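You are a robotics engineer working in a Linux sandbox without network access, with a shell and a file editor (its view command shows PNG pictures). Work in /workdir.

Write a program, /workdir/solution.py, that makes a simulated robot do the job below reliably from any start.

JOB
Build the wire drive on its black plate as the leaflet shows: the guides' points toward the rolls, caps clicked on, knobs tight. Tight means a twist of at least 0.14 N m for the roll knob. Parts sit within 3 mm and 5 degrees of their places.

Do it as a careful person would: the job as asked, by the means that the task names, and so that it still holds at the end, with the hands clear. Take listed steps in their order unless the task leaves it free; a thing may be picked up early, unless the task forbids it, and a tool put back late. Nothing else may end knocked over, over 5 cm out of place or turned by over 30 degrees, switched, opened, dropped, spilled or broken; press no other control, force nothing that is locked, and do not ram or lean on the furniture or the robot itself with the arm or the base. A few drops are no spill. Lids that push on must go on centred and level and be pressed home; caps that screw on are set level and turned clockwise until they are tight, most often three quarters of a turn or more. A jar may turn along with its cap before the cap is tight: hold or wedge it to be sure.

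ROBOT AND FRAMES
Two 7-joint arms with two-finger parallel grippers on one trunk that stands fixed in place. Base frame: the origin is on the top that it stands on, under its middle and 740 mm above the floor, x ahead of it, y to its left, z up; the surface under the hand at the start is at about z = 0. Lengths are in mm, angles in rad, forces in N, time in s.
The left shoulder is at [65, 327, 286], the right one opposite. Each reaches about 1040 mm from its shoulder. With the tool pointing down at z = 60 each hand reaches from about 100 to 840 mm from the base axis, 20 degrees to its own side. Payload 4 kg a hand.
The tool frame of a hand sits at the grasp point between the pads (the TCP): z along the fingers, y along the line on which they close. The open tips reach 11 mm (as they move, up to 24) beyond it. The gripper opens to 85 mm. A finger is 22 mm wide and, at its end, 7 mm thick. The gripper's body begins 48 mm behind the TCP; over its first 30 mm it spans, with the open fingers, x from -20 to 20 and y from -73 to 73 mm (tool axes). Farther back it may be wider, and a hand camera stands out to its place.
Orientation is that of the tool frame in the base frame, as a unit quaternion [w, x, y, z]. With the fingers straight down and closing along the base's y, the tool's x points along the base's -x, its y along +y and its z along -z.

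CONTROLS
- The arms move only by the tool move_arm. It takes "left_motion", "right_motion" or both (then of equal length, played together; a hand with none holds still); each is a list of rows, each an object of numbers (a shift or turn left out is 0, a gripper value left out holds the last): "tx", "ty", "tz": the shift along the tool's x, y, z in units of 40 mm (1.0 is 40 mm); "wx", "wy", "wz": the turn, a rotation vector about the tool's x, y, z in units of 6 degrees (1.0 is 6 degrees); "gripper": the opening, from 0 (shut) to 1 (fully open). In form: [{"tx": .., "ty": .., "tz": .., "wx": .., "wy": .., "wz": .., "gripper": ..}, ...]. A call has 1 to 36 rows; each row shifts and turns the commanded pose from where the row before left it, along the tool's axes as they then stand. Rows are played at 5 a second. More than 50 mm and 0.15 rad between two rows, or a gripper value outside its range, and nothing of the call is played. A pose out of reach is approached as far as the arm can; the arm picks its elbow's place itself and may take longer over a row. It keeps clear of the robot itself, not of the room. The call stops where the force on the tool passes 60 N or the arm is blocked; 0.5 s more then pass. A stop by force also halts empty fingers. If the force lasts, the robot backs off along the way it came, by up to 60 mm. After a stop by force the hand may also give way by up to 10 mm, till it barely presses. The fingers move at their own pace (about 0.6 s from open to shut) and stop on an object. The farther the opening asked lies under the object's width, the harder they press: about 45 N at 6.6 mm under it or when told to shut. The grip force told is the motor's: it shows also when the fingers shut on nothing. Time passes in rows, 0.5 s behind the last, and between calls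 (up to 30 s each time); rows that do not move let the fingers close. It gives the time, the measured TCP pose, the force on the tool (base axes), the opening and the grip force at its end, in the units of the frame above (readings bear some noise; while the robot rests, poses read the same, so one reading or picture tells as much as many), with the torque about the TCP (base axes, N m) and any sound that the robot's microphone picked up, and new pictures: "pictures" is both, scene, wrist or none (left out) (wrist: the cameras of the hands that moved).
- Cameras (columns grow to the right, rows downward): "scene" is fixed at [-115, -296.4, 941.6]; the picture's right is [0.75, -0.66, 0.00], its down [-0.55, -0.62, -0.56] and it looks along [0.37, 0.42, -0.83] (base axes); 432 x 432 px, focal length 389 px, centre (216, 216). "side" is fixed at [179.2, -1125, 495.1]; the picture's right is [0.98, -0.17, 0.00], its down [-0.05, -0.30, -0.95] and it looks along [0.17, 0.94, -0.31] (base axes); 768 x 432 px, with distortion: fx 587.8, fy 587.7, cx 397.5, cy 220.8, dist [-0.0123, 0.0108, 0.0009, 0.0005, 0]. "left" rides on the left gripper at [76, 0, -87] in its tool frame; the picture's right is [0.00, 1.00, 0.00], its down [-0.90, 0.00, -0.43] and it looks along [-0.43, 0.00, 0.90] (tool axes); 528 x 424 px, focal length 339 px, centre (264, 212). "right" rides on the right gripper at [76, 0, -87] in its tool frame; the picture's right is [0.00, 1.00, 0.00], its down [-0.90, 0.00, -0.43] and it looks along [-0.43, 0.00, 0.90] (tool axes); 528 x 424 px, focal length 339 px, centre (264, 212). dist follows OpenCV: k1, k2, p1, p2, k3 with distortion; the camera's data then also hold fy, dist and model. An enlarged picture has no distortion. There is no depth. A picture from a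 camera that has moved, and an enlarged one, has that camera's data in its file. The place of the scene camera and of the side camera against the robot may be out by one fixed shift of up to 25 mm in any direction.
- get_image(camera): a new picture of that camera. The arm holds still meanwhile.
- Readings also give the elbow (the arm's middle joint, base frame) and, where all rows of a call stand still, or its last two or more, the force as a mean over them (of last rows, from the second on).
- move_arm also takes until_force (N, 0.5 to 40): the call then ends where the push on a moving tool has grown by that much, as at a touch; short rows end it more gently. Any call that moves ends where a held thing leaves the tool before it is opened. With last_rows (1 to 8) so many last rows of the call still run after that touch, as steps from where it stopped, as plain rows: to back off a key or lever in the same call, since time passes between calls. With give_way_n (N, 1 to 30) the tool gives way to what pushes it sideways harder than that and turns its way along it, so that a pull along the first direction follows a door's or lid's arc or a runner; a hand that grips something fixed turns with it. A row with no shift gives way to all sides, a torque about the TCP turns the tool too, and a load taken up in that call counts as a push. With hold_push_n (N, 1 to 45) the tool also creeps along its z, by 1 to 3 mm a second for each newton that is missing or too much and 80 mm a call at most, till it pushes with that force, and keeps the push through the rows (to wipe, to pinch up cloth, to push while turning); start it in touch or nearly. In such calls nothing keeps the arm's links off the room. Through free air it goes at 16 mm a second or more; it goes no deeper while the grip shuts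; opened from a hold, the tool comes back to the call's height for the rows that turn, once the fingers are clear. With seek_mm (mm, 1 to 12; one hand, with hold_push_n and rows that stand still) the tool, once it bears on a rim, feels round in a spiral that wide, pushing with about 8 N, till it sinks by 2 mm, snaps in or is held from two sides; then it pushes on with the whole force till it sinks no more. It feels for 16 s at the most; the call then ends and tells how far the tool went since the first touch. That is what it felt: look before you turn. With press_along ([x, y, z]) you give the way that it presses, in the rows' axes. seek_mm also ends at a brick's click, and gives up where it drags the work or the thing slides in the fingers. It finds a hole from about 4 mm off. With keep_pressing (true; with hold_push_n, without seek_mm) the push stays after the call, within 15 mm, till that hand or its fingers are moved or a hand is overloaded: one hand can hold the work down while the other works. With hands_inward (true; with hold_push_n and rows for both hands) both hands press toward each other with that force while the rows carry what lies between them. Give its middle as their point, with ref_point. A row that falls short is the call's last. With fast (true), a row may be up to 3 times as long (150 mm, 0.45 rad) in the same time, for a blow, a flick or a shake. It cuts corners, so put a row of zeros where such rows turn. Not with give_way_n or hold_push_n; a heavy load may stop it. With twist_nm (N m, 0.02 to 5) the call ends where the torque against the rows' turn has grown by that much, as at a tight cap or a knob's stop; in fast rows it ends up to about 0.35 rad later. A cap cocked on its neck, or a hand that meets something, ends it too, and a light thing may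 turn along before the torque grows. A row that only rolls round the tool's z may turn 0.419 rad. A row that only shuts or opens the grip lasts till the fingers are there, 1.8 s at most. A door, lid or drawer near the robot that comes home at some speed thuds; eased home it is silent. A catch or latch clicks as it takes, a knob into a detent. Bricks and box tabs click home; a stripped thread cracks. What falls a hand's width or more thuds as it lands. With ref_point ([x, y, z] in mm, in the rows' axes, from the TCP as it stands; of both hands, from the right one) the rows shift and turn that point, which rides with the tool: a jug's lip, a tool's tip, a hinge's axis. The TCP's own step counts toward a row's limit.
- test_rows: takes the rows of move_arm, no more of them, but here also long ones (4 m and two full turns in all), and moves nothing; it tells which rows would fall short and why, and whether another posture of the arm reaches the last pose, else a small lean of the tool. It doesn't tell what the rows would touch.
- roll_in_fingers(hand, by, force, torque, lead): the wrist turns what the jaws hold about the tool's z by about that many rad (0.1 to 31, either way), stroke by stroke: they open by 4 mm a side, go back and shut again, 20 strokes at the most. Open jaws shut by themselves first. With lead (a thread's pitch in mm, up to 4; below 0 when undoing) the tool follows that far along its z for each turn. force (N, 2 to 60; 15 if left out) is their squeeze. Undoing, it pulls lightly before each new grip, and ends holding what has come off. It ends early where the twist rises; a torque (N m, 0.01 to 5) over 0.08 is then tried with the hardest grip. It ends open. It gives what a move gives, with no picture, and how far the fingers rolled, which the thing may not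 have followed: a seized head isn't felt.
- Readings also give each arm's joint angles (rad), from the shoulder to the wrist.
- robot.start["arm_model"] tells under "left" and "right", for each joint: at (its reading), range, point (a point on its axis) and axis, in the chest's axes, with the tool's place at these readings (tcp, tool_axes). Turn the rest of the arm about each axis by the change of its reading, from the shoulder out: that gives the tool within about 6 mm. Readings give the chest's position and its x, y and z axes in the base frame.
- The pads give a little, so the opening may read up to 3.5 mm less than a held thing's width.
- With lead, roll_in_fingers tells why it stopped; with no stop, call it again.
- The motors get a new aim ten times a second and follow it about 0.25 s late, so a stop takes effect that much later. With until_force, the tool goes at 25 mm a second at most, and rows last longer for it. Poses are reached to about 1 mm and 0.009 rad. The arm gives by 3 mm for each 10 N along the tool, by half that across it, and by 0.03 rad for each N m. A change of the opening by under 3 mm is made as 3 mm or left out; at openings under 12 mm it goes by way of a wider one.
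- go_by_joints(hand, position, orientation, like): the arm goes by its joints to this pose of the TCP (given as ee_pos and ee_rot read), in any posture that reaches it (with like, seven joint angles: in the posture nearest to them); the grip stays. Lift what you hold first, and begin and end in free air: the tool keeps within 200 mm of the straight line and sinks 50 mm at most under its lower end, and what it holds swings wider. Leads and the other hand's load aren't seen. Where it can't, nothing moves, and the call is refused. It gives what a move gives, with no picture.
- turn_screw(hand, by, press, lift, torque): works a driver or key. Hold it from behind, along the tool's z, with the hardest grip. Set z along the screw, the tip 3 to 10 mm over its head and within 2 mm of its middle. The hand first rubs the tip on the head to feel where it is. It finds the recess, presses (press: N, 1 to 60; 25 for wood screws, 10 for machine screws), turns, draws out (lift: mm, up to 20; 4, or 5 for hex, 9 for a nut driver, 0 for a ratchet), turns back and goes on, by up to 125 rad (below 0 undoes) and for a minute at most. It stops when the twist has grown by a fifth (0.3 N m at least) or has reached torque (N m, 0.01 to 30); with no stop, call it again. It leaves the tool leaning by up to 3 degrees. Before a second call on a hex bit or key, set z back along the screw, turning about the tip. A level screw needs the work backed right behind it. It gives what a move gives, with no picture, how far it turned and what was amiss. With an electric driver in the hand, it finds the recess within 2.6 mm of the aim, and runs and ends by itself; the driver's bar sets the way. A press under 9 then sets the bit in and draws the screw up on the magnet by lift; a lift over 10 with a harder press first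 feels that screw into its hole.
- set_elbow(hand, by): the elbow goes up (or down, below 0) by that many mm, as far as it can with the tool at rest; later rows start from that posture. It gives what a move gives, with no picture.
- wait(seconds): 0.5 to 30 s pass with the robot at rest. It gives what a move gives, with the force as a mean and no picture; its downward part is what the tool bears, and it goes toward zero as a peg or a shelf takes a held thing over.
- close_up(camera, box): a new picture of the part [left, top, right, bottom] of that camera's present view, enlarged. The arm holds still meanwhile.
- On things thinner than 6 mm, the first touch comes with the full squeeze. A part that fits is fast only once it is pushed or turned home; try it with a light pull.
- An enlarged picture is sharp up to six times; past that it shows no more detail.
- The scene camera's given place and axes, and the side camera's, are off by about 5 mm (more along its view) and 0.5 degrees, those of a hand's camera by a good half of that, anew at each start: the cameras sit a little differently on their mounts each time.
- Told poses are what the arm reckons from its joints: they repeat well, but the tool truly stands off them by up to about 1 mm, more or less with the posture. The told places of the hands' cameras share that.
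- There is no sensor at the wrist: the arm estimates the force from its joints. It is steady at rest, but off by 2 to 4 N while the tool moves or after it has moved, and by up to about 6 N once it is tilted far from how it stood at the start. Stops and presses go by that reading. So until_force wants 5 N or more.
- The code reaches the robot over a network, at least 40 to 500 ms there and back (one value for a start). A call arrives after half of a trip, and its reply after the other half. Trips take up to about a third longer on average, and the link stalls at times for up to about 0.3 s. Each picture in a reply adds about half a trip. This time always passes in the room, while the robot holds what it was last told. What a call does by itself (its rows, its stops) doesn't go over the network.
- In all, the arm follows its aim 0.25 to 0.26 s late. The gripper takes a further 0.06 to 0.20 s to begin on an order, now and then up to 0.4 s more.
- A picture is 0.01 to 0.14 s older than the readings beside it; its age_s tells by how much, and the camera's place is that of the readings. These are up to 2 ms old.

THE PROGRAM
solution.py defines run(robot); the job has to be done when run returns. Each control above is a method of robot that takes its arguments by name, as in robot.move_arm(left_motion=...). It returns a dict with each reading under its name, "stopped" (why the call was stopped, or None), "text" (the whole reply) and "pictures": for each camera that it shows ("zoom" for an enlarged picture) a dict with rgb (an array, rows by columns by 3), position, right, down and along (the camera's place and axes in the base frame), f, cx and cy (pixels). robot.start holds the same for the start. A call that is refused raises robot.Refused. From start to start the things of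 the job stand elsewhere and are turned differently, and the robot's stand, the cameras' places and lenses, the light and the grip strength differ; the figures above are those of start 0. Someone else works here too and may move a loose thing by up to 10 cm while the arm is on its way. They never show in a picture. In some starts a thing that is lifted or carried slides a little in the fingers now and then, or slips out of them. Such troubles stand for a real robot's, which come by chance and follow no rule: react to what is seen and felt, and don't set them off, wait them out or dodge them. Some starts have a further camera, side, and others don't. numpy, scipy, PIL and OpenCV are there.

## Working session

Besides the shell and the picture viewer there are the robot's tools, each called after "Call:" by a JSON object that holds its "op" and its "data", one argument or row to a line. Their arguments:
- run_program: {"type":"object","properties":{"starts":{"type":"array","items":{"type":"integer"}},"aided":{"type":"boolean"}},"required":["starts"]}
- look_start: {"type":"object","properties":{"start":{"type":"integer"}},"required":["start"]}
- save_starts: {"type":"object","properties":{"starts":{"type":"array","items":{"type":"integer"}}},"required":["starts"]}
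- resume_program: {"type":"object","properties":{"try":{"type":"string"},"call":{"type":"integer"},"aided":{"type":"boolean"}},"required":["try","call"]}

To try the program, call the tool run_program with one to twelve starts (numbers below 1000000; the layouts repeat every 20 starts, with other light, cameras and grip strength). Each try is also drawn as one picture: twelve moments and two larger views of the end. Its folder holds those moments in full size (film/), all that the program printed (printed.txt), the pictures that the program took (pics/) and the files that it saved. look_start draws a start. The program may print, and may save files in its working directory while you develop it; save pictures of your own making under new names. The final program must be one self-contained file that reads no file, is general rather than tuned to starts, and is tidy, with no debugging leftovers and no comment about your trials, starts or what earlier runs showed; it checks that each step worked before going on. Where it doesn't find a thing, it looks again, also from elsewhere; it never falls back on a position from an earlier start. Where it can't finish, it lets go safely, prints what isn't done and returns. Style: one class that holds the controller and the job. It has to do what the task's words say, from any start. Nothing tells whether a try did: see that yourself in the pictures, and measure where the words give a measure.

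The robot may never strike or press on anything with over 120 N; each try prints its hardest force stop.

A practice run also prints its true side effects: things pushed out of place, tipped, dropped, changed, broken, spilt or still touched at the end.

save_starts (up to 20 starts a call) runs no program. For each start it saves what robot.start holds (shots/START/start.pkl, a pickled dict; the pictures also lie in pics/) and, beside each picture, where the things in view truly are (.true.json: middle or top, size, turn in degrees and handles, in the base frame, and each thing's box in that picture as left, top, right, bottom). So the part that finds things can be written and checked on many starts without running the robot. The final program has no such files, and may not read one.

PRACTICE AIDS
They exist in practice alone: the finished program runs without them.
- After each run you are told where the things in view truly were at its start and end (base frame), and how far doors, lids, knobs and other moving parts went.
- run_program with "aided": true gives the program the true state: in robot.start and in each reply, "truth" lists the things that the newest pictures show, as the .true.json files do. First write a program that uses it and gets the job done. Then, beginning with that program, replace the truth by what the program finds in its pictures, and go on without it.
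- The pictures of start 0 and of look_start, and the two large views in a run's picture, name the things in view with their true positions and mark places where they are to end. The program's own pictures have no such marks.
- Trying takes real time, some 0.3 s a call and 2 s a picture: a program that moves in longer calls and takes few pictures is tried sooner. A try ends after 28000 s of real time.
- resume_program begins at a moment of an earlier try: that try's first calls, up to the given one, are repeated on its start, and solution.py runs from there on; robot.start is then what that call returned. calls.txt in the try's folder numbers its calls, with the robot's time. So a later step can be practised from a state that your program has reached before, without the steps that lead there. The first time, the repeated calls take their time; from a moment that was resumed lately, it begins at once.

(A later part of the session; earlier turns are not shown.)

```bash
cd /workdir && cat src/b_vision.py
```

```text
# ---------------------------------------------------------------- pictures

def camera_axes(picture):
    return Rotation.from_matrix(np.array([picture["right"], picture["down"], picture["along"]]).T).as_matrix()


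def project(view, points):
    """The pixels at which these points show."""
    local = (np.asarray(points, float) - view.origin) @ view.axes
    return view.centre + view.f * local[..., :2] / np.maximum(local[..., 2:], 1.0)


def cast(view, pixels, height):
    """Where the rays through these pixels meet the level plane at this height."""
    flat = (np.asarray(pixels, float) - view.centre) / view.f
    rays = np.concatenate([flat, np.ones(flat.shape[:-1] + (1,))], -1) @ view.axes.T
    return view.origin + rays * (height - view.origin[2]) / np.minimum(rays[..., 2:], -0.05)


def remounted(view, mount):
    """The view with its camera shifted (mm) and turned (rad) in its own axes."""
    return SimpleNamespace(**{**vars(view), "origin": view.origin + view.axes @ mount[:3],
                              "axes": view.axes @ Rotation.from_rotvec(mount[3:]).as_matrix()})


def reframed(view, origin, axes):
    """The view in the frame that has this origin and these axes."""
    return SimpleNamespace(**{**vars(view), "origin": (view.origin - origin) @ axes, "axes": axes.T @ view.axes})


def lookup(image, pixels):
    """The image's values at these pixels, zero outside of it."""
    u, v = np.floor(pixels[..., 0]).astype(int), np.floor(pixels[..., 1]).astype(int)
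    inside = (u >= 0) & (u < image.shape[1]) & (v >= 0) & (v < image.shape[0])
    values = image[np.where(inside, v, 0), np.where(inside, u, 0)]
    return values * (inside if image.ndim == 2 else inside[..., None])


def shadow_of(view, *solids):
    """Mask of the pixels that convex solids, given by their corners, cover."""
    mask = np.zeros(view.rgb.shape[:2], np.uint8)
    for corners in solids:
        if ((corners - view.origin) @ view.axes[:, 2]).max() > 10:
            pixels = np.clip(project(view, corners) - 0.5, -3e4, 3e4)
            cv2.fillConvexPoly(mask, cv2.convexHull(np.round(pixels * 8).astype(np.int32)), 1, shift=3)
    return mask > 0


def grown(mask, pixels):
    size = 2 * max(1, int(round(pixels))) + 1
    return cv2.dilate(mask.astype(np.uint8), cv2.getStructuringElement(cv2.MORPH_ELLIPSE, (size, size))) > 0


def colour_masks(view):
    """Sorts the pixels by colour, against the table top's colour in this very picture."""
    log = np.log(cv2.GaussianBlur(view.rgb.astype(np.float32), (0, 0), 0.7) + 8)
    warm, tan, light = log[..., 0] - log[..., 1], log[..., 1] - log[..., 2], log.mean(2)
    table = (tan > 0.16) & (tan < 0.6) & (warm > -0.03) & (warm < 0.33) & (light > 4.1)
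    if table.sum() < 500:
        table = np.ones_like(table)
    for spread in (0.15, 0.08):
        near = np.hypot(warm - np.median(warm[table]), tan - np.median(tan[table])) < spread
        table = table & near if (table & near).any() else table
    warm, tan, light = (x - np.median(x[table]) for x in (warm, tan, light))
    golden = (abs(warm) < 0.28) & (tan > 0.11)
    masks = {
        "table": (np.hypot(warm, tan) < 0.095) & (light > -0.9),
        "green": (warm < -0.35) & (tan > -0.15),
        "blue": (warm < -0.12) & (tan < -0.42),
        "red": (warm > 0.35) & (tan < 0.05 + 0.25 * warm),
        "orange": (warm > 0.28) & (tan > 0.05 + 0.25 * warm),
        "yellow": golden & (tan > 0.42 - 0.35 * light),
        "brass": golden & (tan < 0.42 - 0.35 * light),
    }
    vivid = masks["green"] | masks["blue"] | masks["red"]
    halo = grown(cv2.morphologyEx(vivid.astype(np.uint8), cv2.MORPH_OPEN, np.ones((3, 3))), 2)
    grey = ((tan < -0.075) | (light < -0.9)) & (abs(warm + 0.07) < 0.25) & (tan < 0.25) & ~halo
    gleam = cv2.morphologyEx(light, cv2.MORPH_TOPHAT, np.ones((45, 45))) * (grey & (light > -0.2))
    white = gleam > np.maximum(0.13, 0.4 * ndimage.maximum_filter(gleam, 35))
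    slope = np.linalg.norm([cv2.Sobel(log, -1, *order) / 8 for order in ((1, 0), (0, 1))], axis=(0, 3))
    return SimpleNamespace(light=light, slope=slope, grey=grey, white=white, **masks)


def blobs(mask):
    """The mask's patches, with their holes filled."""
    solid = ndimage.binary_fill_holes(cv2.morphologyEx(mask.astype(np.uint8), cv2.MORPH_CLOSE, np.ones((3, 3))))
    solid = cv2.morphologyEx(solid.astype(np.uint8), cv2.MORPH_OPEN, np.ones((3, 3)))
    count, labels, stats, _ = cv2.connectedComponentsWithStats(solid, connectivity=4)
    return [labels == label for label in range(1, count) if stats[label, cv2.CC_STAT_AREA] > 40]


def middle_of(mask):
    moments = cv2.moments(mask.astype(np.uint8), True)
    return np.array([moments["m10"], moments["m01"]]) / max(moments["m00"], 1) + 0.5


def outline_of(view, name, spot):
    """The pixels that show a standing part's colour."""
    if name == "middle guide":  # only its top is white: its sides mirror the table
        return shadow_of(view, cylinder_corners(spot + 40.5 * UP, 7.4, 1.5))
    return shadow_of(view, *(cylinder_corners(spot, *cylinder) for cylinder in KINDS[name].body))


def match_part(view, blob, name):
    """Where a part of this kind would stand to give this patch, and how well it would (0 to 1)."""
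    colours, middle = view.colours, middle_of(blob)
    spot = cast(view, middle, 0.4 * KINDS[name].body[-1][1]) * [1, 1, 0]
    scale = scale_at(view, spot)
    for _ in range(3):
        outline = outline_of(view, name, spot)
        seen = outline & ~view.hidden
        if not seen.any():
            return spot, 0.0
        spot = spot + cast(view, middle, 0) - cast(view, middle_of(seen), 0)
    rim = grown(outline, 9 * scale) & ~grown(outline, 3 * scale) & ~view.hidden
    whole_border = grown(blob, 1) & grown(~blob, 1)
    border = whole_border & ~grown(view.hidden, 2)
    light, brass = np.median(colours.light[blob]), colours.brass & (name in GUIDES)
    points = brass[shadow_of(view, cylinder_corners(spot + 14 * UP, 20, 6))].sum() / scale ** 2
    telling = {"knob": light < -0.6, "roll gear": light > -1.3, "middle guide": 5 < points < 220}.get(name, True)
    if not (telling and rim.any() and border.any()) or np.percentile(colours.slope[border], 35) < 0.03:
        return spot, 0.0
    overlap, around = (blob & seen).sum() / (blob | seen).sum(), (colours.table | brass)[rim].mean()
    return spot, overlap * min(1.0, around / 0.7) * (border.sum() / whole_border.sum()) ** 0.5


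def stands_out(view, blob, scale):
    """Whether a patch, whatever its shape, is a thing of its own on the table."""
    rim = grown(blob, 10 * scale) & ~grown(blob, 5 * scale)
    sharp = np.percentile(view.colours.slope[grown(blob, 1) & grown(~blob, 1)], 50) > 0.05
    return sharp and blob.sum() > 150 * scale ** 2 and view.colours.table[rim].mean() > 0.5


def loose_parts(view, sought):
    """The parts on the table in a view: (kind, spot, score) for each; the kind that is sought may lie any way up."""
    found, best = [], []
    for colour in sorted({kind.colour for kind in KINDS.values()}):
        names = [name for name in KINDS if KINDS[name].colour == colour]
        for blob, name in itertools.product(blobs(getattr(view.colours, colour) & ~view.hidden), names):
            middle = cast(view, middle_of(blob), 12) * [1, 1, 0]
            scale, far = scale_at(view, middle), np.linalg.norm((middle - view.origin)[:2])
            if view.origin[2] > 0.75 * far and 90 < blob.sum() / scale ** 2 < 4500:
                spot, score = match_part(view, blob, name)
                if name == sought and score < 0.72 and stands_out(view, blob, scale):
                    spot, score = middle, max(score, 0.51)
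                found.append((name, spot, score))
    for name, spot, score in sorted(found, key=lambda candidate: -candidate[2]):
        if score > 0.5 and all(np.linalg.norm(spot - other[1]) > 28 for other in best):
            best.append((name, spot, score))
    return best


def find_plate(views):
    """The plate's rough frame, from its dark top and white arrow, or None."""
    step = 2.0
    xs, ys = np.arange(40, 720, step), np.arange(-480, 480, step)
    grid = np.stack([*np.meshgrid(xs, ys), np.full((len(ys), len(xs)), PLATE_TOP)], -1)
    dark, seen, light = (np.zeros(grid.shape[:2], np.float32) for _ in range(3))
    for view in views:
        pixels, free = project(view, grid), ~view.fingers
        dark += lookup(view.colours.grey & (view.colours.light < -0.25) & free, pixels)
        light += lookup(view.colours.light * free, pixels)
        seen += lookup(free, pixels)
    evidence, light = (2 * dark - seen) / np.maximum(seen, 1), light / np.maximum(seen, 1)
    local = np.stack(np.meshgrid(*[np.arange(-75, 76) * step] * 2), -1)
    best = (0.0, None)
    for yaw in range(0, 180, 2):
        outside = (abs(local @ turned("z", yaw)[:2, :2]) - [100, 70]).max(-1)
        inner, rim = outside < 0, (outside > 0) & (outside < 22)
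        match = cv2.filter2D(evidence, -1, (inner / inner.sum() - rim / rim.sum()).astype(np.float32))
        row, column = np.unravel_index(match.argmax(), match.shape)
        if match[row, column] > best[0]:
            best = (match[row, column], (xs[column], ys[row], yaw))
    if best[0] < 0.7:
        return None
    x, y, yaw = best[1]
    light = ndimage.maximum_filter(light, 5)
    arrow = np.array([(u, ARROW[0][1]) for u in range(44, 76, 2)])

    def arrow_light(angle):
        return lookup(light, (arrow @ turned("z", angle)[:2, :2].T + [x - xs[0], y - ys[0]]) / step + 0.5).mean()

    return np.array([x, y, PLATE_TOP, wrapped(max((yaw, yaw + 180), key=arrow_light))])


def find_leaflet(views, plate):
    """The leaflet's frame: origin in the middle of its lower edge, y away from its reader."""
    half, back, top = LEAFLET
    slope = np.array([0, back, top]) / np.hypot(back, top)
    paper = [(u, 0, 0) + slope * s for u in np.linspace(4 - half, half - 4, 30) for s in (3, 6)]
    paper += [(u * (half - 4), 0, 0) + slope * s for u in (-1, 1) for s in range(15, 200, 15)]
    table = [(u, -v, 0) for u in np.linspace(-half, half, 30) for v in (4, 9)]
    table += [(u * (half + 6), 0, 0) + slope * s for u in (-1, 1) for s in range(0, 50, 4)]
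    maps = []
    for view in views:
        white = view.colours.grey & (view.colours.light > -0.3)
        contrast = (white.astype(np.float32) - view.colours.table) * ~view.fingers
        maps.append(cv2.GaussianBlur(contrast, (0, 0), 1.5))
    points, signs = np.array(paper + table), np.r_[np.ones(len(paper)), -np.ones(len(table))]
    best = np.array([*placed(plate, [0, 165, 0])[:2], plate[3]])
    for steps, counts in (((7, 14, 2.5), (11, 7, 6)), ((2, 3, 0.6), (4, 5, 4))):
        shifts = np.array(list(itertools.product(*(np.arange(-n, n + 1) * s for s, n in zip(steps[:2], counts)))))
        options = []
        for yaw in best[2] + np.arange(-counts[2], counts[2] + 1) * steps[2]:
            spots = points @ turned("z", yaw).T + np.c_[best[:2] + shifts, np.zeros(len(shifts))][:, None]
            score = sum(lookup(m, project(view, spots)) @ signs for m, view in zip(maps, views))
            options.append((score.max(), *(best[:2] + shifts[score.argmax()]), yaw))
        best = np.array(max(options)[1:])
    return np.array([*best[:2], 0.0, best[2]])


# ------------------------------------------------- fitting edges to pictures
# An edge model takes the camera's place in the thing's own frame and gives
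# points on the edges that show from there, with the edges' directions.

def line(start, end, count, trim=0.12):
    start, end = np.array(start, float), np.array(end, float)
    points = start + np.linspace(trim, 1 - trim, count)[:, None] * (end - start)
    return points, np.tile(unit(end - start), (count, 1))


def polygon(corners, z, counts, trim=0.12):
    ends = zip(corners, [*corners[1:], corners[0]], itertools.cycle(counts))
    return [line((*a, z), (*b, z), count, trim) for a, b, count in ends]


def arc(radius, z, count, middle=0.0, span=360.0):
    angles = np.radians(middle + span * ((np.arange(count) + 0.5) / count - 0.5))
    c, s, zero = np.cos(angles), np.sin(angles), np.zeros(count)
    return np.c_[radius * c, radius * s, zero + z], np.c_[-s, c, zero]


def lip(radius, z, bevel, count, eye):
    """A top's chamfered edge (bevel below 0 in a bore): the chamfer's middle where it shows."""
    points, directions = arc(1.0, 0.0, count)
    shown = 0.25 + 0.25 * np.sign(bevel) * points @ unit(eye * [1, 1, 0])
    return points * (radius + shown * bevel)[:, None] + np.outer(z - shown * abs(bevel), UP), directions


def rounded(edge, radius, eye):
    """The outline of a rod of this radius round an edge that runs anticlockwise."""
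    points, directions = edge
    return points + radius * unit(np.cross(directions, eye - points)), directions


def flanks(radius, low, high, eye, count):
    """The two straight sides of an upright cylinder."""
    spread = np.degrees(np.arccos(min(1.0, radius / max(np.linalg.norm(eye[:2]), 1e-6))))
    feet = [turned("z", heading(eye) + side * spread)[:, 0] * radius for side in (-1, 1)]
    return [line(foot + low * UP, foot + high * UP, count) for foot in feet]


def plate_edges(eye):
    """The plate's arrow and its rounded rim."""
    edges = polygon(ARROW, 0.3, (6, 2, 10, 2, 10, 2, 6), 0.25)
    corners = [(95.9, -65.9), (95.9, 65.9), (-95.9, 65.9), (-95.9, -65.9)]
    for points, directions in polygon(corners, -3.8, (22, 30), 0.04):
        facing = np.cross(directions[0], UP) @ (eye - points[0]) > 0
        edges.append(rounded((points - facing * 4.55 * UP, directions), 4.1, eye))
    return edges


def block_edges(name, eye):
    """The edges of a guide's block, which are rounded by 1 mm, but for the stretches that its brass may hide."""
    half, edges = np.array([KINDS[name].width / 2, KINDS[name].width / 2 - 1, 20]), []
    for k, *signs in itertools.product(range(3), (1, -1), (1, -1)):
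        along, *faces = np.roll(np.eye(3), -k, 0) * np.c_[[1, *signs]]
        middle = 21 * UP + sum(faces) * half
        facing = [(eye - middle) @ face > 0 for face in faces]
        points, directions = line(middle - along * half, middle + along * half, 20 if k == 2 else 12, 0.05)
        outward = unit(sum(faces) if all(facing) else np.cross(along, eye - middle))
        clear = abs(points[:, 2] - 17.5) > 7
        if middle[2] < 20 and eye[2] > 1:
            clear = (abs((points - middle) @ along) > 0.65 * half[k]) & (middle[0] >= 0)
        if any(facing) and not (all(facing) and k == 2):
            edges.append((points[clear] + outward * np.sign(outward @ sum(faces)), directions[clear]))
    return edges


def brass_edges(name, eye):
    """The flanks of a guide's brass cones, and the rim where one leaves the block."""
    aside, edges = unit(np.cross([1, 0, 0], eye - 17 * UP)), []
    for cone in GUIDES[name]:
        start, root = cone[0]
        if eye[0] * np.sign(start) > -25:
            edges += [line(*([x, 0, 17] + side * radius * aside for x, radius in cone), 8) for side in (1, -1)]
        if eye[0] * np.sign(start) > 25 and abs(start) < 10:
            points, directions = arc(root, start, 10, heading((eye - 17 * UP)[1:]), 120)
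            edges.append((np.roll(points, 1, 1) + 17 * UP, np.roll(directions, 1, 1)))
    return edges


def whole_edges(name, eye):
    """A part's edges together with those of a guide's brass."""
    return part_edges(name, eye) + (brass_edges(name, eye) if name in GUIDES else [])


def round_edges(name, eye):
    """The rims and sides of a round part from any side: what its body doesn't hide, evenly spread as they show."""
    body, bore, edges, low = KINDS[name].body, BORES.get(name), [], 0
    for radius, top in body:
        edges += [arc(radius - 0.3, z, int(6 * radius)) for z in (low, top) if z in (0, top)]
        edges += flanks(radius, low, top, eye, top - low)
        low = top
    for z in (0,) if name == "cap" else (0, low):
        edges += [arc(bore, z, 60)] if bore else polygon(SQUARE, z, (12,))
    if name.endswith("gear"):  # wherever the teeth stand, they give lines along the rim and toward the axis
        (radius, top), outward = body[0], arc(1.0, 0, 70)[0]
        edges += [(outward * (radius - 1.4) + z * UP, outward) for z in (0, top)]
        edges += [(outward * radius + z * UP, 0 * outward + UP) for z in (2.5, 7.5)]
    points, directions = (np.vstack(column) for column in zip(*edges))
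    rays = unit(eye - points)
    x, y, z = (points[:, None] + rays[:, None] * np.arange(1.0, 45, 2)[:, None]).T
    hidden = np.any([(np.hypot(x, y) < radius - 0.4) & (z > 0) & (z < top) for radius, top in body], axis=(0, 1))
    cells = np.round(rays[~hidden] @ null_space([eye]) * np.linalg.norm(eye) / 1.5)
    spread = np.unique(cells, axis=0, return_index=True)[1]
    return [(points[~hidden][spread], directions[~hidden][spread])]


def fallen_edges(name, rest, eye):
    """The edges of a part that has fallen over."""
    axes = turned("y", rest.tilt) @ turned("z", rest.twist)
    edges = (whole_edges if name in GUIDES else round_edges)(name, (eye - rest.foot) @ axes)
    return [(points @ axes.T + rest.foot, directions @ axes.T) for points, directions in edges]


def part_edges(name, eye):
    """The edges that show best on an upright part: its rims, its bore and its sides."""
    near = heading(eye)
    if name.endswith("gear"):
        bore = polygon(SQUARE, 24, (14,)) if name == "drive gear" else [lip(BORES[name], 24, -0.5, 50, eye)]
        return [*bore, lip(10.48, 24, 0.5, 40, eye), *flanks(11, 12, 23, eye, 6)]
    if name.endswith("roll"):
        return [lip(19.53, 13, 0.5, 60, eye), lip(11.8, 13, -0.5, 40, eye), arc(20, 0.5, 20, near, 120)]
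    if name == "cap":
        return [rounded(arc(11.3, 12.8, 44, near + 180, 190), 2.2, eye), arc(13.4, 0.2, 36, near, 150)]
    if name == "knob":
        return [arc(3.3, 27.7, 30), arc(12.05, 27.6, 50), arc(13.9, 0.4, 26, near, 140)]
    return block_edges(name, eye)


def pose_axes(pose):
    """The axes of a thing's pose (x, y, z, yaw, tilt about x, tilt about y)."""
    return turned("x", pose[4]) @ turned("y", pose[5]) @ turned("z", pose[3])


def edge_points(view, model, pose):
    edges = model((view.origin - pose[:3]) @ pose_axes(pose))
    return tuple(np.vstack(column) for column in zip(*edges))


def traced(view, edges, pose):
    """The pixels of a thing's edge points, and the edges' normals there."""
    axes = pose_axes(pose)
    pixels = project(view, edges[0] @ axes.T + pose[:3])
    along = unit(project(view, (edges[0] + 0.1 * edges[1]) @ axes.T + pose[:3]) - pixels)
    return pixels, np.c_[-along[:, 1], along[:, 0]]


def scale_at(view, point):
    """Pixels for each mm at this point."""
    return view.f / ((point[:3] - view.origin) @ view.axes[:, 2])


def smoothed(view, pixels):
    return cv2.GaussianBlur(np.log(view.rgb.astype(np.float32) + 14), (0, 0), max(pixels, 0.7))


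def nearest_edges(image, pixels, normals, reach):
    """How far along each normal the clearest edge lies, and how clear it is."""
    offsets = np.linspace(-reach, reach, 41)
    samples = (pixels[:, None] + normals[:, None] * offsets[:, None] - 0.5).astype(np.float32)
    profile = cv2.remap(image, samples[..., 0], samples[..., 1], cv2.INTER_LINEAR, borderMode=cv2.BORDER_REPLICATE)
    gap = int(np.clip(round(10 / reach), 1, 5))
    slope = np.linalg.norm(profile[:, 2 * gap:] - profile[:, :-2 * gap], axis=2) / (gap * reach / 10)
    offsets = offsets[gap:-gap]
    peak = (slope * np.exp(-0.5 * (offsets / reach) ** 2)).argmax(1)
    height = slope[np.arange(len(peak)), peak]
    crest = np.maximum(slope - 0.8 * height[:, None], 0) * (abs(offsets - offsets[peak, None]) < 0.4 * reach)
    inside = ((pixels > 3) & (pixels < np.array(image.shape[1::-1]) - 3)).all(1)
    height = height * inside * (peak > 0) * (peak < len(offsets) - 1)
    return (crest * offsets).sum(1) / (crest.sum(1) + 1e-9), height


def fit_edges(views, model, guess, spread, reaches, blur):
    """Fits a thing's pose to its edges in the views.

    guess and spread hold the pose's six numbers and may go on with six for the
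    camera's mount; a spread of zero holds a number fixed. Gives the numbers and the
    share of the edge points in sight that the pictures bear out.
    """
    guess, spread = (np.r_[x, np.zeros(12 - len(x))] for x in (guess, spread))
    free, state = np.flatnonzero(spread), guess.copy()
    images = [smoothed(view, blur * scale_at(view, guess)) for view in views]

    def misfit(numbers, matches):
        return np.concatenate([((traced(remounted(view, numbers[6:]), edges, numbers)[0] - found) * normals).sum(1)
                               / scale for view, edges, found, normals, scale in matches])

    for reach in reaches:
        matches, weights, in_sight = [], [], 0
        for view, image in zip(views, images):
            seen_from, scale = remounted(view, state[6:]), scale_at(view, state)
            edges = edge_points(seen_from, model, state)
            pixels, normals = traced(seen_from, edges, state)
            offsets, clear = nearest_edges(image, pixels, normals, max(reach * scale, 2.0))
            visible = lookup(~view.fingers, pixels)
            in_sight += visible.sum()
            clear = clear * max(1.0, blur * scale) * visible
            matches.append((view, edges, pixels + normals * offsets[:, None], normals, scale))
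            weights.append(np.where(clear > 0.025, clear / (clear + 0.05), 0))
        weights, noise = np.concatenate(weights), reach / 4
        for _ in range(3):
            errors = misfit(state, matches)
            slopes = np.stack([(misfit(state + np.eye(12)[k] * spread[k] * 1e-3, matches) - errors) * 1e3
                               for k in free], 1)
            trust = weights / (1 + (errors / noise) ** 2) / (4 * noise) ** 2
            pull = slopes.T @ (trust * errors) + (state - guess)[free] / spread[free]
            state[free] -= spread[free] * np.linalg.solve(slopes.T * trust @ slopes + np.eye(len(free)), pull)
    borne_out = (abs(misfit(state, matches)) < 0.45) & (weights > 0)
    return state, borne_out.sum() / max(in_sight, 0.3 * len(weights))


def level_grid(reach, step):
    """Level shifts, about step apart, up to reach in x and y."""
    ranges = [np.linspace(-limit, limit, 2 * int(limit / step) + 1) for limit in reach]
    return np.array(list(itertools.product(*ranges, [0])))


def edge_strengths(view, model, poses, shifts):
    """For each pose and shift: how clear an edge (0 to 1) the picture has along each of a thing's edge points."""
    scale = scale_at(view, poses[0])
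    image = smoothed(view, 0.45 * scale)
    dx, dy = (cv2.Sobel(image, -1, *order) * ~view.fingers[..., None] * scale / 8 for order in ((1, 0), (0, 1)))
    tensor = np.stack([(dx * dx).sum(2), (dx * dy).sum(2), (dy * dy).sum(2)], -1)
    for pose in poses:
        edges = edge_points(view, model, pose)
        normals = traced(view, edges, pose)[1]
        values = lookup(tensor, project(view, edges[0] @ pose_axes(pose).T + pose[:3] + shifts[:, None]))
        across = np.maximum((values * np.c_[normals[:, 0] ** 2, 2 * normals.prod(1), normals[:, 1] ** 2]).sum(-1), 0)
        along = np.maximum(values[..., 0] + values[..., 2] - across, 0)
        strength = np.maximum(np.sqrt(across) - np.sqrt(along), 0)
        yield strength / (strength + 0.15)


def search_edges(view, model, poses, reach, step=0.6):
    """The pose, of these shifted level by up to reach, that lays a thing's edges best on the picture."""
    shifts = level_grid(reach, step)
    scores = np.array([strengths.mean(1) for strengths in edge_strengths(view, model, poses, shifts)])
    pose, shift = np.unravel_index(scores.argmax(), scores.shape)
    return poses[pose] + np.r_[shifts[shift], 0, 0, 0]


def find_on_plate(views, name, plate):
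    """The spot on the plate where the views show a loose part, standing or lying, or None."""
    spots, scores = placed(plate, level_grid((100, 70), 1.5)), []
    for tilt, period in ((0, KINDS[name].period), (90, 360)):
        model = partial(fallen_edges, name, leaning_rest(name, tilt)._replace(twist=tilt))
        poses = [np.r_[plate[:3], yaw, 0, 0] for yaw in range(0, period or 1, 12)]
        scores.append([[(clear - 0.2).sum(1) for clear in edge_strengths(view, model, poses, spots - plate[:3])]
                       for view in views])
    scores = np.maximum(np.hstack(scores), 0).sum(0).max(0)
    best = spots[scores.argmax()]
    return best if scores.max() > 1.3 * scores[np.linalg.norm(spots - best, axis=1) > 20].max() + 12 else None


def fit_part(view, model, guess, spread):
    """Fits a part's pose to an enlarged picture."""
    pose, share = fit_edges([view], model, guess, spread, (1.5, 0.9, 0.6, 0.6), 0.15)
    return pose[:6], share


def measure_standing(view, name, spot):
    """The pose of a part that stands near this spot, and the share of its edges that show."""
    model, period = partial(part_edges, name), KINDS[name].period
    poses = [np.r_[spot, yaw, 0, 0] for yaw in range(0, min(period, 180) + 1, 6)]
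    pose, share = fit_part(view, model, search_edges(view, model, poses, (7.2, 7.2)), [2, 2, 0.5, 5 * (period > 0)])
    if period == 360:
        pose = search_edges(view, partial(brass_edges, name), [pose, pose + [0, 0, 0, 180, 0, 0]], (0, 0))
    if name == "cap":  # upside down, it has the same outline but shows its bore
        bore = next(edge_strengths(view, lambda eye: [arc(BORES[name], 15, 30)], [pose], level_grid((1.8, 1.8), 0.4)))
        share *= bore.mean(1).max() < 0.3
    return pose, share


def measure_fallen(view, name, spot):
    """The pose of a guide that lies near this spot, how it rests, and the share of its edges that show."""
    poses, options = [np.r_[spot, yaw, 0, 0] for yaw in range(0, 360, 6)], []
    for rest in fallen_rests(name):
        model = partial(fallen_edges, name, rest)
        pose, share = fit_part(view, model, search_edges(view, model, poses, (14, 14), 0.9), [2, 2, 0.5, 5])
        options.append((pose, rest, share))
    return max(options, key=lambda option: option[2])


def measure_tumbled(view, name, spot):
    """The pose of a round part near this spot, whichever way up it is, how it rests, and how much speaks for it."""
    options = []
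    for tilt in (0, 30, 45, 60, 75, 90) + (() if name.endswith("roll") else (105, 120, 135, 150, 180)):
        rest, loose = leaning_rest(name, tilt), 5 * (tilt % 180 > 0)
        model = partial(fallen_edges, name, rest)
        poses = [np.r_[spot, yaw, 0, 0] for yaw in range(0, 360 if loose else 90, 8)]
        guess = search_edges(view, model, poses, (14, 14), 0.9)
        pose, share = fit_edges([view], model, guess, [2, 2, 4, 5, loose, loose], (2.2, 1.5, 0.9, 0.6, 0.6), 0.15)
        evidence = (next(edge_strengths(view, model, [pose], np.zeros((1, 3)))) - 0.1).sum() * share
        axis, foot = (pose_axes(pose) @ vector for vector in (turned("y", tilt)[:, 2], rest.foot))
        if loose:
            pose[3], tilt = heading(axis), np.degrees(np.arccos(axis[2]))
        rest = Rest(tilt, 0.0, (foot + (pose[2] - spot[2]) * UP) @ turned("z", pose[3]))
        options.append((pose[:6], rest, evidence * (1 if abs(wrapped(tilt, 90)) < 6 else 0.85)))
    return max(options, key=lambda option: option[2])


def identify(view, name, spot):
    """The kind, pose and rest of the part near this spot, which was taken for this kind, or None."""
    alike = [other for other in KINDS if KINDS[other].colour == KINDS[name].colour]
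    name, pose, share = max(((name, *measure_standing(view, name, spot)) for name in alike), key=lambda r: r[2])
    if name in GUIDES and share < 0.85:
        *fallen, fallen_share = measure_fallen(view, name, spot)
        if fallen_share > max(share, 0.62):
            return name, *fallen
    elif share < 0.8:
        other, *tumbled, evidence = max(((name, *measure_tumbled(view, name, spot)) for name in alike),
                                        key=lambda r: r[3])
        if evidence > 18 and (tumbled[1].tilt > 20 or share < 0.62):
            return other, *tumbled
    return (name, pose, STANDING) if share > 0.62 else None


def measure_held(view, name, gripped):
    """The pose of a part in the fingers, in a view in the upright hand's frame: as gripped, slid down or tipped."""
    model, twist, up = partial(whole_edges, name), 4 * (name == "drive gear"), pose_axes(gripped)[:, 2]
    pose, share = fit_part(view, model, gripped, [1, 1, 0.3, twist, 0, 0.3])
    lower = [gripped - np.r_[drop * up, 0, 0, 0] for drop in np.arange(1.5, 15, 0.75)]
    slid, slid_share = fit_part(view, model, search_edges(view, model, lower, (0, 0.6)), [0.15, 0.5, 2, twist, 0, 1])
    stayed = abs(pose[0] - gripped[0]) < 1.2 and share > slid_share - 0.15
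    if not stayed and share < slid_share + 0.15:
        pose, share = slid, slid_share
    if share < 0.7:
        pivot = (KINDS[name].tips[0] + 5) * up
        askew = [gripped + np.r_[pivot - turned("y", tilt) @ pivot, 0, 0, tilt] for tilt in range(-36, 37, 3)]
        tipped = fit_part(view, model, search_edges(view, model, askew, (6, 0.6)), [1, 0.5, 1.5, twist, 0, 3])
        if tipped[1] > max(share + 0.15, 0.75):
            return tipped
    return pose, share


def measure_at_home(view, name, foot, yaw):
    """The pose of a part that should sit on this spot, and the share of its edges that show."""
    model = partial(part_edges, name)
    guess = search_edges(view, model, [np.r_[foot, yaw, 0, 0]], (1.8, 1.8))
    return fit_part(view, model, guess, [1, 1, 0.7, 3 * (KINDS[name].period > 0)])
```

```bash
cd /workdir && sed -n 1,360p src/c_job.py
```

```text
# ------------------------------------------------------------------ the job

class WireDriveBuilder:
    """The robot, what is known of the table, and the steps of the job.

    A step that fails raises RuntimeError with the reason.
    """

    def __init__(self, robot):
        self.robot = robot
        self.reading = robot.start
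        self.plate = self.leaflet = None  # frames (x, y, z, yaw)
        self.loose = []                   # the parts seen on the table
        self.duds = []                    # the spots where a closer look found no part
        self.sought = None                # the kind that has gone astray, and may lie any way up
        self.barred = []                  # the grips that a hand couldn't get to
        self.built = []                   # the places that are filled
        self.hand = None                  # the hand at work; the other one is parked
        self.hold = None
        self.unsettled = None             # the place on which a part may have been left, not home
        self.sounds = ""                  # what was heard while the latest part went in
        self.mount = {hand: np.zeros(6) for hand in SIDES}
        self.camera = {}                  # each hand camera's axes in the tool's frame
        self.lever = {}                   # and its place from the TCP, in its own axes
        for hand in SIDES:
            picture, (at, axes) = robot.start["pictures"][hand], self.tool(hand)
            self.camera[hand] = axes.T @ camera_axes(picture)
            self.lever[hand] = (picture["position"] - at) @ camera_axes(picture)

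    # ---- readings

    def tool(self, hand=None):
        """The TCP and the tool's axes."""
        at, rotation = (self.reading[f"{hand or self.hand}_ee_{key}"] for key in ("pos", "rot"))
        return np.array(at, float), Rotation.from_quat(np.roll(rotation, -1)).as_matrix()

    def pose(self):
        """The working hand's pose; the last joint tells how its yaw is wound."""
        at, axes = self.tool()
        yaw = heading(axes[:, 1]) - 90
        pose = Pose(at, yaw, heading((turned("z", -yaw) @ -axes[:, 2])[[2, 0]]))
        winding = 180 - np.degrees(self.reading[self.hand + "_joint angles"][6])
        wound = heading(wrist_of(self.hand, pose)) + SIDES[self.hand] * winding
        return pose._replace(yaw=wound + wrapped(yaw - wound))

    def opening(self):
        return self.reading[self.hand + "_width"]

    # ---- room to move

    def fittings(self):
        """What stands on the plate, as upright cylinders (foot, radius, height): parts, bare shafts and sockets."""
        for place in PLACES:
            foot, body = placed(self.plate, place.foot), KINDS[place.kind].body
            if place in self.built:
                yield from ((foot, *cylinder) for cylinder in body)
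            elif place.foot[2] == 0:
                yield foot, body[0][0] + 3 if place.kind in GUIDES else 6, place.entry

    def distances(self, points, skip=None):
        """How far each point is from the nearest thing on the table."""
        things = list(self.fittings())
        for part in self.loose:
            kind = KINDS[part.name]
            more = [(kind.reach, 23)] if part.name in GUIDES else [(kind.reach, 2 * kind.reach)] * (part.rest.tilt > 0)
            if part is not skip:
                things += [(part.spot, *cylinder) for cylinder in [*kind.body, *more]]
        posts = np.array([*ROBOT_FEET, *((x, y, radius, z + top) for (x, y, z), radius, top in things)])
        aside = [np.hypot(points[:, :1] - posts[:, 0], points[:, 1:2] - posts[:, 1]) - posts[:, 2]]
        above = [points[:, 2:] - posts[:, 3]]
        local = (points - self.plate[:3]) @ turned("z", self.plate[3])
        aside.append((abs(local) - HOUSING[1])[:, :2].max(1, keepdims=True))
        above.append(local[:, 2:] - HOUSING[1][2])
        radius, level, end = MOTOR
        aside.append(abs(local[:, 1:2]) - end + 60 * (local[:, 1:2] < 0))
        above.append(np.hypot(local[:, :1], np.maximum(local[:, 2:] - level, 0)) - radius)
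        half, back, top = LEAFLET
        x, y, z = ((points - self.leaflet[:3]) @ turned("z", self.leaflet[3])).T[..., None]
        aside.append(np.maximum(abs(x) - half, y - 1.45 * back) - 3)
        above.append(np.maximum((z * back - y * top) / np.hypot(back, top), z - top) - 3)
        aside, above = np.hstack(aside), np.hstack(above)
        outside = np.hypot(np.maximum(aside, 0), np.maximum(above, 0))
        return (outside + np.minimum(np.maximum(aside, above), 0)).min(1)

    def room(self, poses, opening, skip=None, laden=False):
        """The least gap that the hand, and if laden its part, leaves at any of these poses."""
        balls = hand_balls(opening)
        if laden:
            reach = KINDS[self.hold.name].reach
            up = tool_axes(0, self.hold.lean)[2]
            rim = cylinder_corners(np.zeros(3), reach - 5, 0)[::2] @ tool_axes(0, self.hold.lean)
            balls = np.vstack([balls, np.c_[self.hold.foot + rim + 5 * up, np.full(len(rim), 5)]])
        centres = np.vstack([pose.at + balls[:, :3] @ tool_axes(pose.yaw, pose.lean).T for pose in poses])
        behind_leaflet = self.leaflet[0] + 1.6 * LEAFLET[1] - centres[:, 0]
        gaps = np.min([self.distances(centres, skip), centres[:, 2] + 12, behind_leaflet], axis=0)
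        return (gaps - np.tile(balls[:, 3], len(poses))).min()

    # ---- moving

    def rows(self, path):
        """The rows of move_arm that lead along a path from where the hand is."""
        at, axes = self.tool()
        rows = []
        for pose in path:
            goal = tool_axes(pose.yaw, pose.lean)
            step = np.r_[(pose.at - at) @ axes / 40, Rotation.from_matrix(axes.T @ goal).as_rotvec(degrees=True) / 6]
            rows.append(dict(zip(("tx", "ty", "tz", "wx", "wy", "wz"), step.tolist())))
            at, axes = pose.at, goal
        return rows

    def play(self, rows, **options):
        self.reading = self.robot.move_arm(**{self.hand + "_motion": rows}, **options)
        self.sounds += self.reading.get("heard") or ""

    def follow(self, path, **options):
        """Plays a path and lets the arm settle; tells whether it got to the end."""
        for first in range(0, len(path), 34):
            self.play(self.rows(path[first:first + 34]) + [{"tz": 0}] * 2, **options)
            if self.reading["stopped"] or "out of reach" in self.reading["text"]:
                break
        return not self.reading["stopped"] and np.linalg.norm(self.tool()[0] - path[-1].at) < 8

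    def glide(self, goal, **options):
        return self.follow(in_steps([self.pose(), goal]), **options)

    def creep(self, pose, start, end):
        """Goes in short rows from one height over a pose to another; tells whether nothing was in the way."""
        count = min(int(abs(end - start) / 0.8), 34)
        return self.follow([raised(pose, z) for z in np.linspace(start, end, count + 1)[1:]], until_force=5)

    def set_opening(self, width):
        self.play([{"gripper": float(np.clip(width / 85, 0, 1))}])

    def swing(self, goal):
        """Goes by the joints, high over the table, and arrives with the elbow up."""
        if self.pose().at[2] < HIGH - 20:
            self.glide(lifted(self.hand, self.pose(), HIGH))
        goal, side = lifted(self.hand, goal, HIGH), SIDES[self.hand]
        azimuth = heading(wrist_of(self.hand, goal))
        like = np.radians([-side * azimuth, 10, 0, 95, 0, 75, 180 - side * (goal.yaw - azimuth)])
        orientation = np.roll(Rotation.from_matrix(tool_axes(goal.yaw, goal.lean)).as_quat(), 1)
        try:
            self.reading = self.robot.go_by_joints(hand=self.hand, position=goal.at.tolist(),
                                                   orientation=orientation.tolist(), like=like.tolist())
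        except self.robot.Refused:
            self.follow(route(self.hand, self.pose(), goal, HIGH))

    def way_to(self, goal):
        """The lowest route to the goal that keeps clear of things."""
        start = self.pose()
        room = partial(self.room, opening=self.opening(), laden=self.hold is not None)
        wanted = min(15, room([start]) - 1, room([goal]) - 1)
        routes = [route(self.hand, start, goal, height) for height in (0, 130, 165, 210, 270, HIGH)]
        return max(routes, key=lambda path: min(wanted, room(in_between([start, *path]))))

    def travel(self, goal):
        """Takes the hand through free air to the goal; tells whether it got there."""
        across = turned("z", heading(wrist_of(self.hand, self.pose())))[:, 1]
        if self.pose().at[2] > HIGH - 20:
            self.swing(goal)
        elif abs(across @ (self.reading[self.hand + "_elbow"] - SHOULDER[self.hand])) > 90:
            self.reading = self.robot.set_elbow(hand=self.hand, by=200)
        if self.follow(self.way_to(goal)):
            return True
        if self.reading["stopped"]:
            return False
        self.swing(goal)
        return self.follow(self.way_to(goal))

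    def park(self):
        self.swing(Pose(np.array([250.0, 540.0 * SIDES[self.hand], HIGH]), 180.0 * SIDES[self.hand], 0.0))

    def use(self, hand):
        if hand != self.hand:
            self.park()
            self.hand = hand

    # ---- looking

    def view_of(self, picture):
        """A picture with its camera's corrected place and a mask of the fingers."""
        at, tool = self.tool()
        axes = camera_axes(picture)
        view = SimpleNamespace(rgb=picture["rgb"], origin=at + axes @ self.lever[self.hand], axes=axes,
                               f=picture["f"], centre=np.array([picture["cx"], picture["cy"]], float))
        view = remounted(view, self.mount[self.hand])
        view.fingers = shadow_of(view, *(solid @ tool.T + at for solid in finger_solids(self.opening() - 1.5)))
        return view

    def look(self):
        """A picture of the hand's camera; what it shows goes into the list of loose parts."""
        view = self.view_of(self.robot.get_image(camera=self.hand)["pictures"][self.hand])
        view.fingers = grown(view.fingers, 2 if self.mount[self.hand].any() else 14)
        if self.hold:
            at, axes = self.tool()
            view.fingers |= shadow_of(view, held_corners(self.hold, 3) @ axes.T + at)
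        view.colours = colour_masks(view)
        if self.leaflet is not None:
            self.take_stock(view)
        return view

    def zoom(self, view, point, span):
        """An enlarged picture, about span mm high, round this point of the present view."""
        size = np.array(view.rgb.shape[1::-1], float)
        half = size / np.clip(size[1] / (span * scale_at(view, point)), 1.2, 6) / 2
        middle = np.clip(project(view, point), half, size - half)
        box = np.r_[middle - half, middle + half].tolist()
        return self.view_of(self.robot.close_up(camera=self.hand, box=box)["pictures"]["zoom"])

    def view_pose(self, point, distance, yaw, lean):
        """The hand's pose that has this point straight ahead of its camera."""
        ahead = self.camera[self.hand] @ (self.lever[self.hand] + [0, 0, distance])
        return Pose(point - tool_axes(yaw, lean) @ ahead, yaw, lean)

    def hidden_in(self, view):
        """Mask of the pixels in which the work, the leaflet or the robot hides the table."""
        half, back, top = LEAFLET
        radius, level, end = MOTOR
        motor = cylinder_corners(np.array([0, level, 0]), radius, end)[:, [0, 2, 1]]
        leaflet = [(x, y, z) for x in (-half, half) for y, z in ((0, 0), (back, top), (1.4 * back, 0))]
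        solids = [placed(self.plate, box_corners(*HOUSING) * 1.02), placed(self.plate, motor),
                  placed(self.leaflet, leaflet)]
        for place in self.built:
            kind = KINDS[place.kind]
            solids.append(cylinder_corners(placed(self.plate, place.foot), kind.reach, kind.body[-1][1]))
        for x, y, radius, top in ROBOT_FEET:
            solids.append(cylinder_corners(np.array([x, y, 0]), radius, min(top, view.origin[2] - 40)))
        hidden = view.fingers | grown(shadow_of(view, *solids), 2)
        hidden[[0, -1]] = hidden[:, [0, -1]] = True
        return hidden

    def take_stock(self, view):
        """Drops from the list the parts that a view shows to be gone, and adds those that it shows."""
        view.hidden = self.hidden_in(view)
        for part in list(self.loose):
            outline = outline_of(view, part.name, part.spot)
            if outline.any() and not view.hidden[outline].any():
                zone = grown(outline, min(part.error * scale_at(view, part.spot), 30))
                if (view.hidden | ~view.colours.table)[zone].sum() < 0.2 * outline.sum():
                    self.forget(part)
        for name, foot, score in loose_parts(view, self.sought):
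            misled = score < 0.75 and any(np.linalg.norm(foot - spot) < 25 for spot in self.duds)
            if misled or not (-70 < foot[0] < 760 and abs(foot[1]) < 720):
                continue
            error = 0.012 * np.linalg.norm(foot - view.origin) / score ** 3
            part = next((p for p in self.loose if np.linalg.norm(p.spot - foot) < 28), None)
            if part is None:
                part = new_part(name, foot, error)
                self.loose.append(part)
            elif error < part.error or np.linalg.norm(part.spot - foot) > error + part.error + 4:
                part.spot, part.error = foot, error
            part.votes[name] += 1 / error
            part.name = part.votes.most_common(1)[0][0]

    def forget(self, part):
        """Drops a part from the list, with whatever else is listed on its spot."""
        self.loose = [other for other in self.loose if np.linalg.norm(other.spot - part.spot) > 20]

    def note(self, part):
        self.forget(part)
        self.loose.append(part)

    def scan(self, x, y, yaw):
        """A picture from high above this spot."""
        self.swing(self.view_pose(np.array([x, y, 0.0]), 460, yaw, 25))
        self.play([{"gripper": 1}] * 2)
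        return self.look()

    def survey(self):
        """Finds the plate, the leaflet and the parts, and learns how the cameras sit."""
        for self.hand in SIDES:
            self.glide(raised(self.pose(), 70))
            self.park()
        views = {hand: [] for hand in SIDES}
        for spots in SCANS:
            for hand, side in reversed(SIDES.items()):
                self.use(hand)
                views[hand] += [self.scan(x, side * y, side * yaw) for x, y, yaw in spots]
            self.plate = find_plate(sum(views.values(), []))
            if self.plate is not None:
                break
        else:
            raise RuntimeError("the plate is nowhere to be seen")
        self.leaflet = find_leaflet(sum(views.values(), []), self.plate)
        for hand in SIDES:
            self.use(hand)
            self.calibrate()
        self.loose = []
        for hand in SIDES:
            for view in views[hand]:
                self.take_stock(remounted(view, self.mount[hand]))

    def circle_plate(self):
        """Pictures of the plate from all sides."""
        views = []
        for yaw in yaws_for(self.hand, self.plate[:3], 90, self.plate[3] + 45)[::SIDES[self.hand]]:
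            aside = 40 if len(views) % 2 else -40
            pose = Pose(self.plate[:3] + turned("z", yaw) @ [12, aside, 160], yaw, 0.0)
            if ease(self.hand, pose) > 0 and self.travel(pose):
                self.reading = self.robot.wait(seconds=0.5)
                views.append(self.look())
        if len(views) < 2:
            raise RuntimeError(f"the {self.hand} hand can't get round the plate")
        return views

    def calibrate(self):
        """Sees the plate from all sides, which tells its place apart from the camera's mount."""
        views = self.circle_plate()
        spread = [10, 10, 0, 5, 0, 0, 3, 3, 3, 0.01, 0.01, 0.01]
        state, share = fit_edges(views, plate_edges, self.plate, spread, (9, 6, 4, 2.5, 1.5, 1), 0.2)
        if share < 0.45:
            raise RuntimeError("the plate doesn't look as it should")
        self.plate, self.mount[self.hand] = state[:4], state[6:]

    # ---- picking up

    def grip_at(self, part, hand, yaw, lean):
        """The grip on a part from this side, or None; where room is short, it opens less and takes it higher up."""
        kind, (tilt, twist), options = KINDS[part.name], attitude(part, yaw), []
        width, heights = kind.width + 2 * (part.name in GUIDES and abs(wrapped(twist, 180)) > 45), kind.tips
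        if part.rest.tilt and part.name not in GUIDES:
            radius, top = max(kind.body, key=lambda cylinder: cylinder[0] ** 2 * cylinder[1])
            width, heights = 2 * radius, [top / 2 - 6] * 2
        for tips, play in zip(heights, (10, 5)):
            pose = grip_pose(on_axis(part, tips + 6) - 6 * UP, width, yaw, lean)
            slack = min(ease(hand, pose), ease(hand, raised(pose, HOVER)))
            if slack < 0 or any(same_grip(grip, hand, pose) for grip in self.barred):
                break
            room = self.room([raised(pose, z) for z in (0, 15, 35, HOVER)], width + play, part)
            merit = 7 * min(room, 2.5) + min(room, 9) + min(slack, 60) / 15 - 1.2 * (10 - play) - part.error / 10
            merit -= np.linalg.norm(wrist_of(hand, pose)[:2]) / 400 + 8 * (lean != 0) + 3 * (lean < 0) + abs(lean) / 5
            merit -= min(abs(yaw - self.pose().yaw), 60) / 60 if hand == self.hand else 1
            merit -= max(abs(wrapped(lean - tilt)) - STEEPEST, 0)
            if room > -2:
                options.append(Grip(merit, part, hand, pose, width, width + play))
            if room > 2.5:
                break
        return best_of(options)

    def grip_on(self, part, hands=SIDES):
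        """The best grip on a part, or None; the hand leans only where it has to."""
        step, first, best = 15, 0, None
        if part.rest.tilt % 180:
            step, first = 180, part.yaw
        elif part.name in GUIDES and part.yaw is not None:
            step, first = 90, part.yaw
        for lean in LEANS:
            best = best_of([best] + [self.grip_at(part, hand, yaw, lean) for hand in hands
                                     for yaw in yaws_for(hand, part.spot, step, first)])
            if best and best.merit > 19:
                break
        return best

    def inspect(self, part):
        """Measures the part under the hand; tells whether it is what it was taken for."""
        view = self.look()
        close = self.zoom(view, part.spot + KINDS[part.name].body[-1][1] / 2 * UP, 2 * KINDS[part.name].reach + 22)
        found = identify(close, part.name, part.spot)
```

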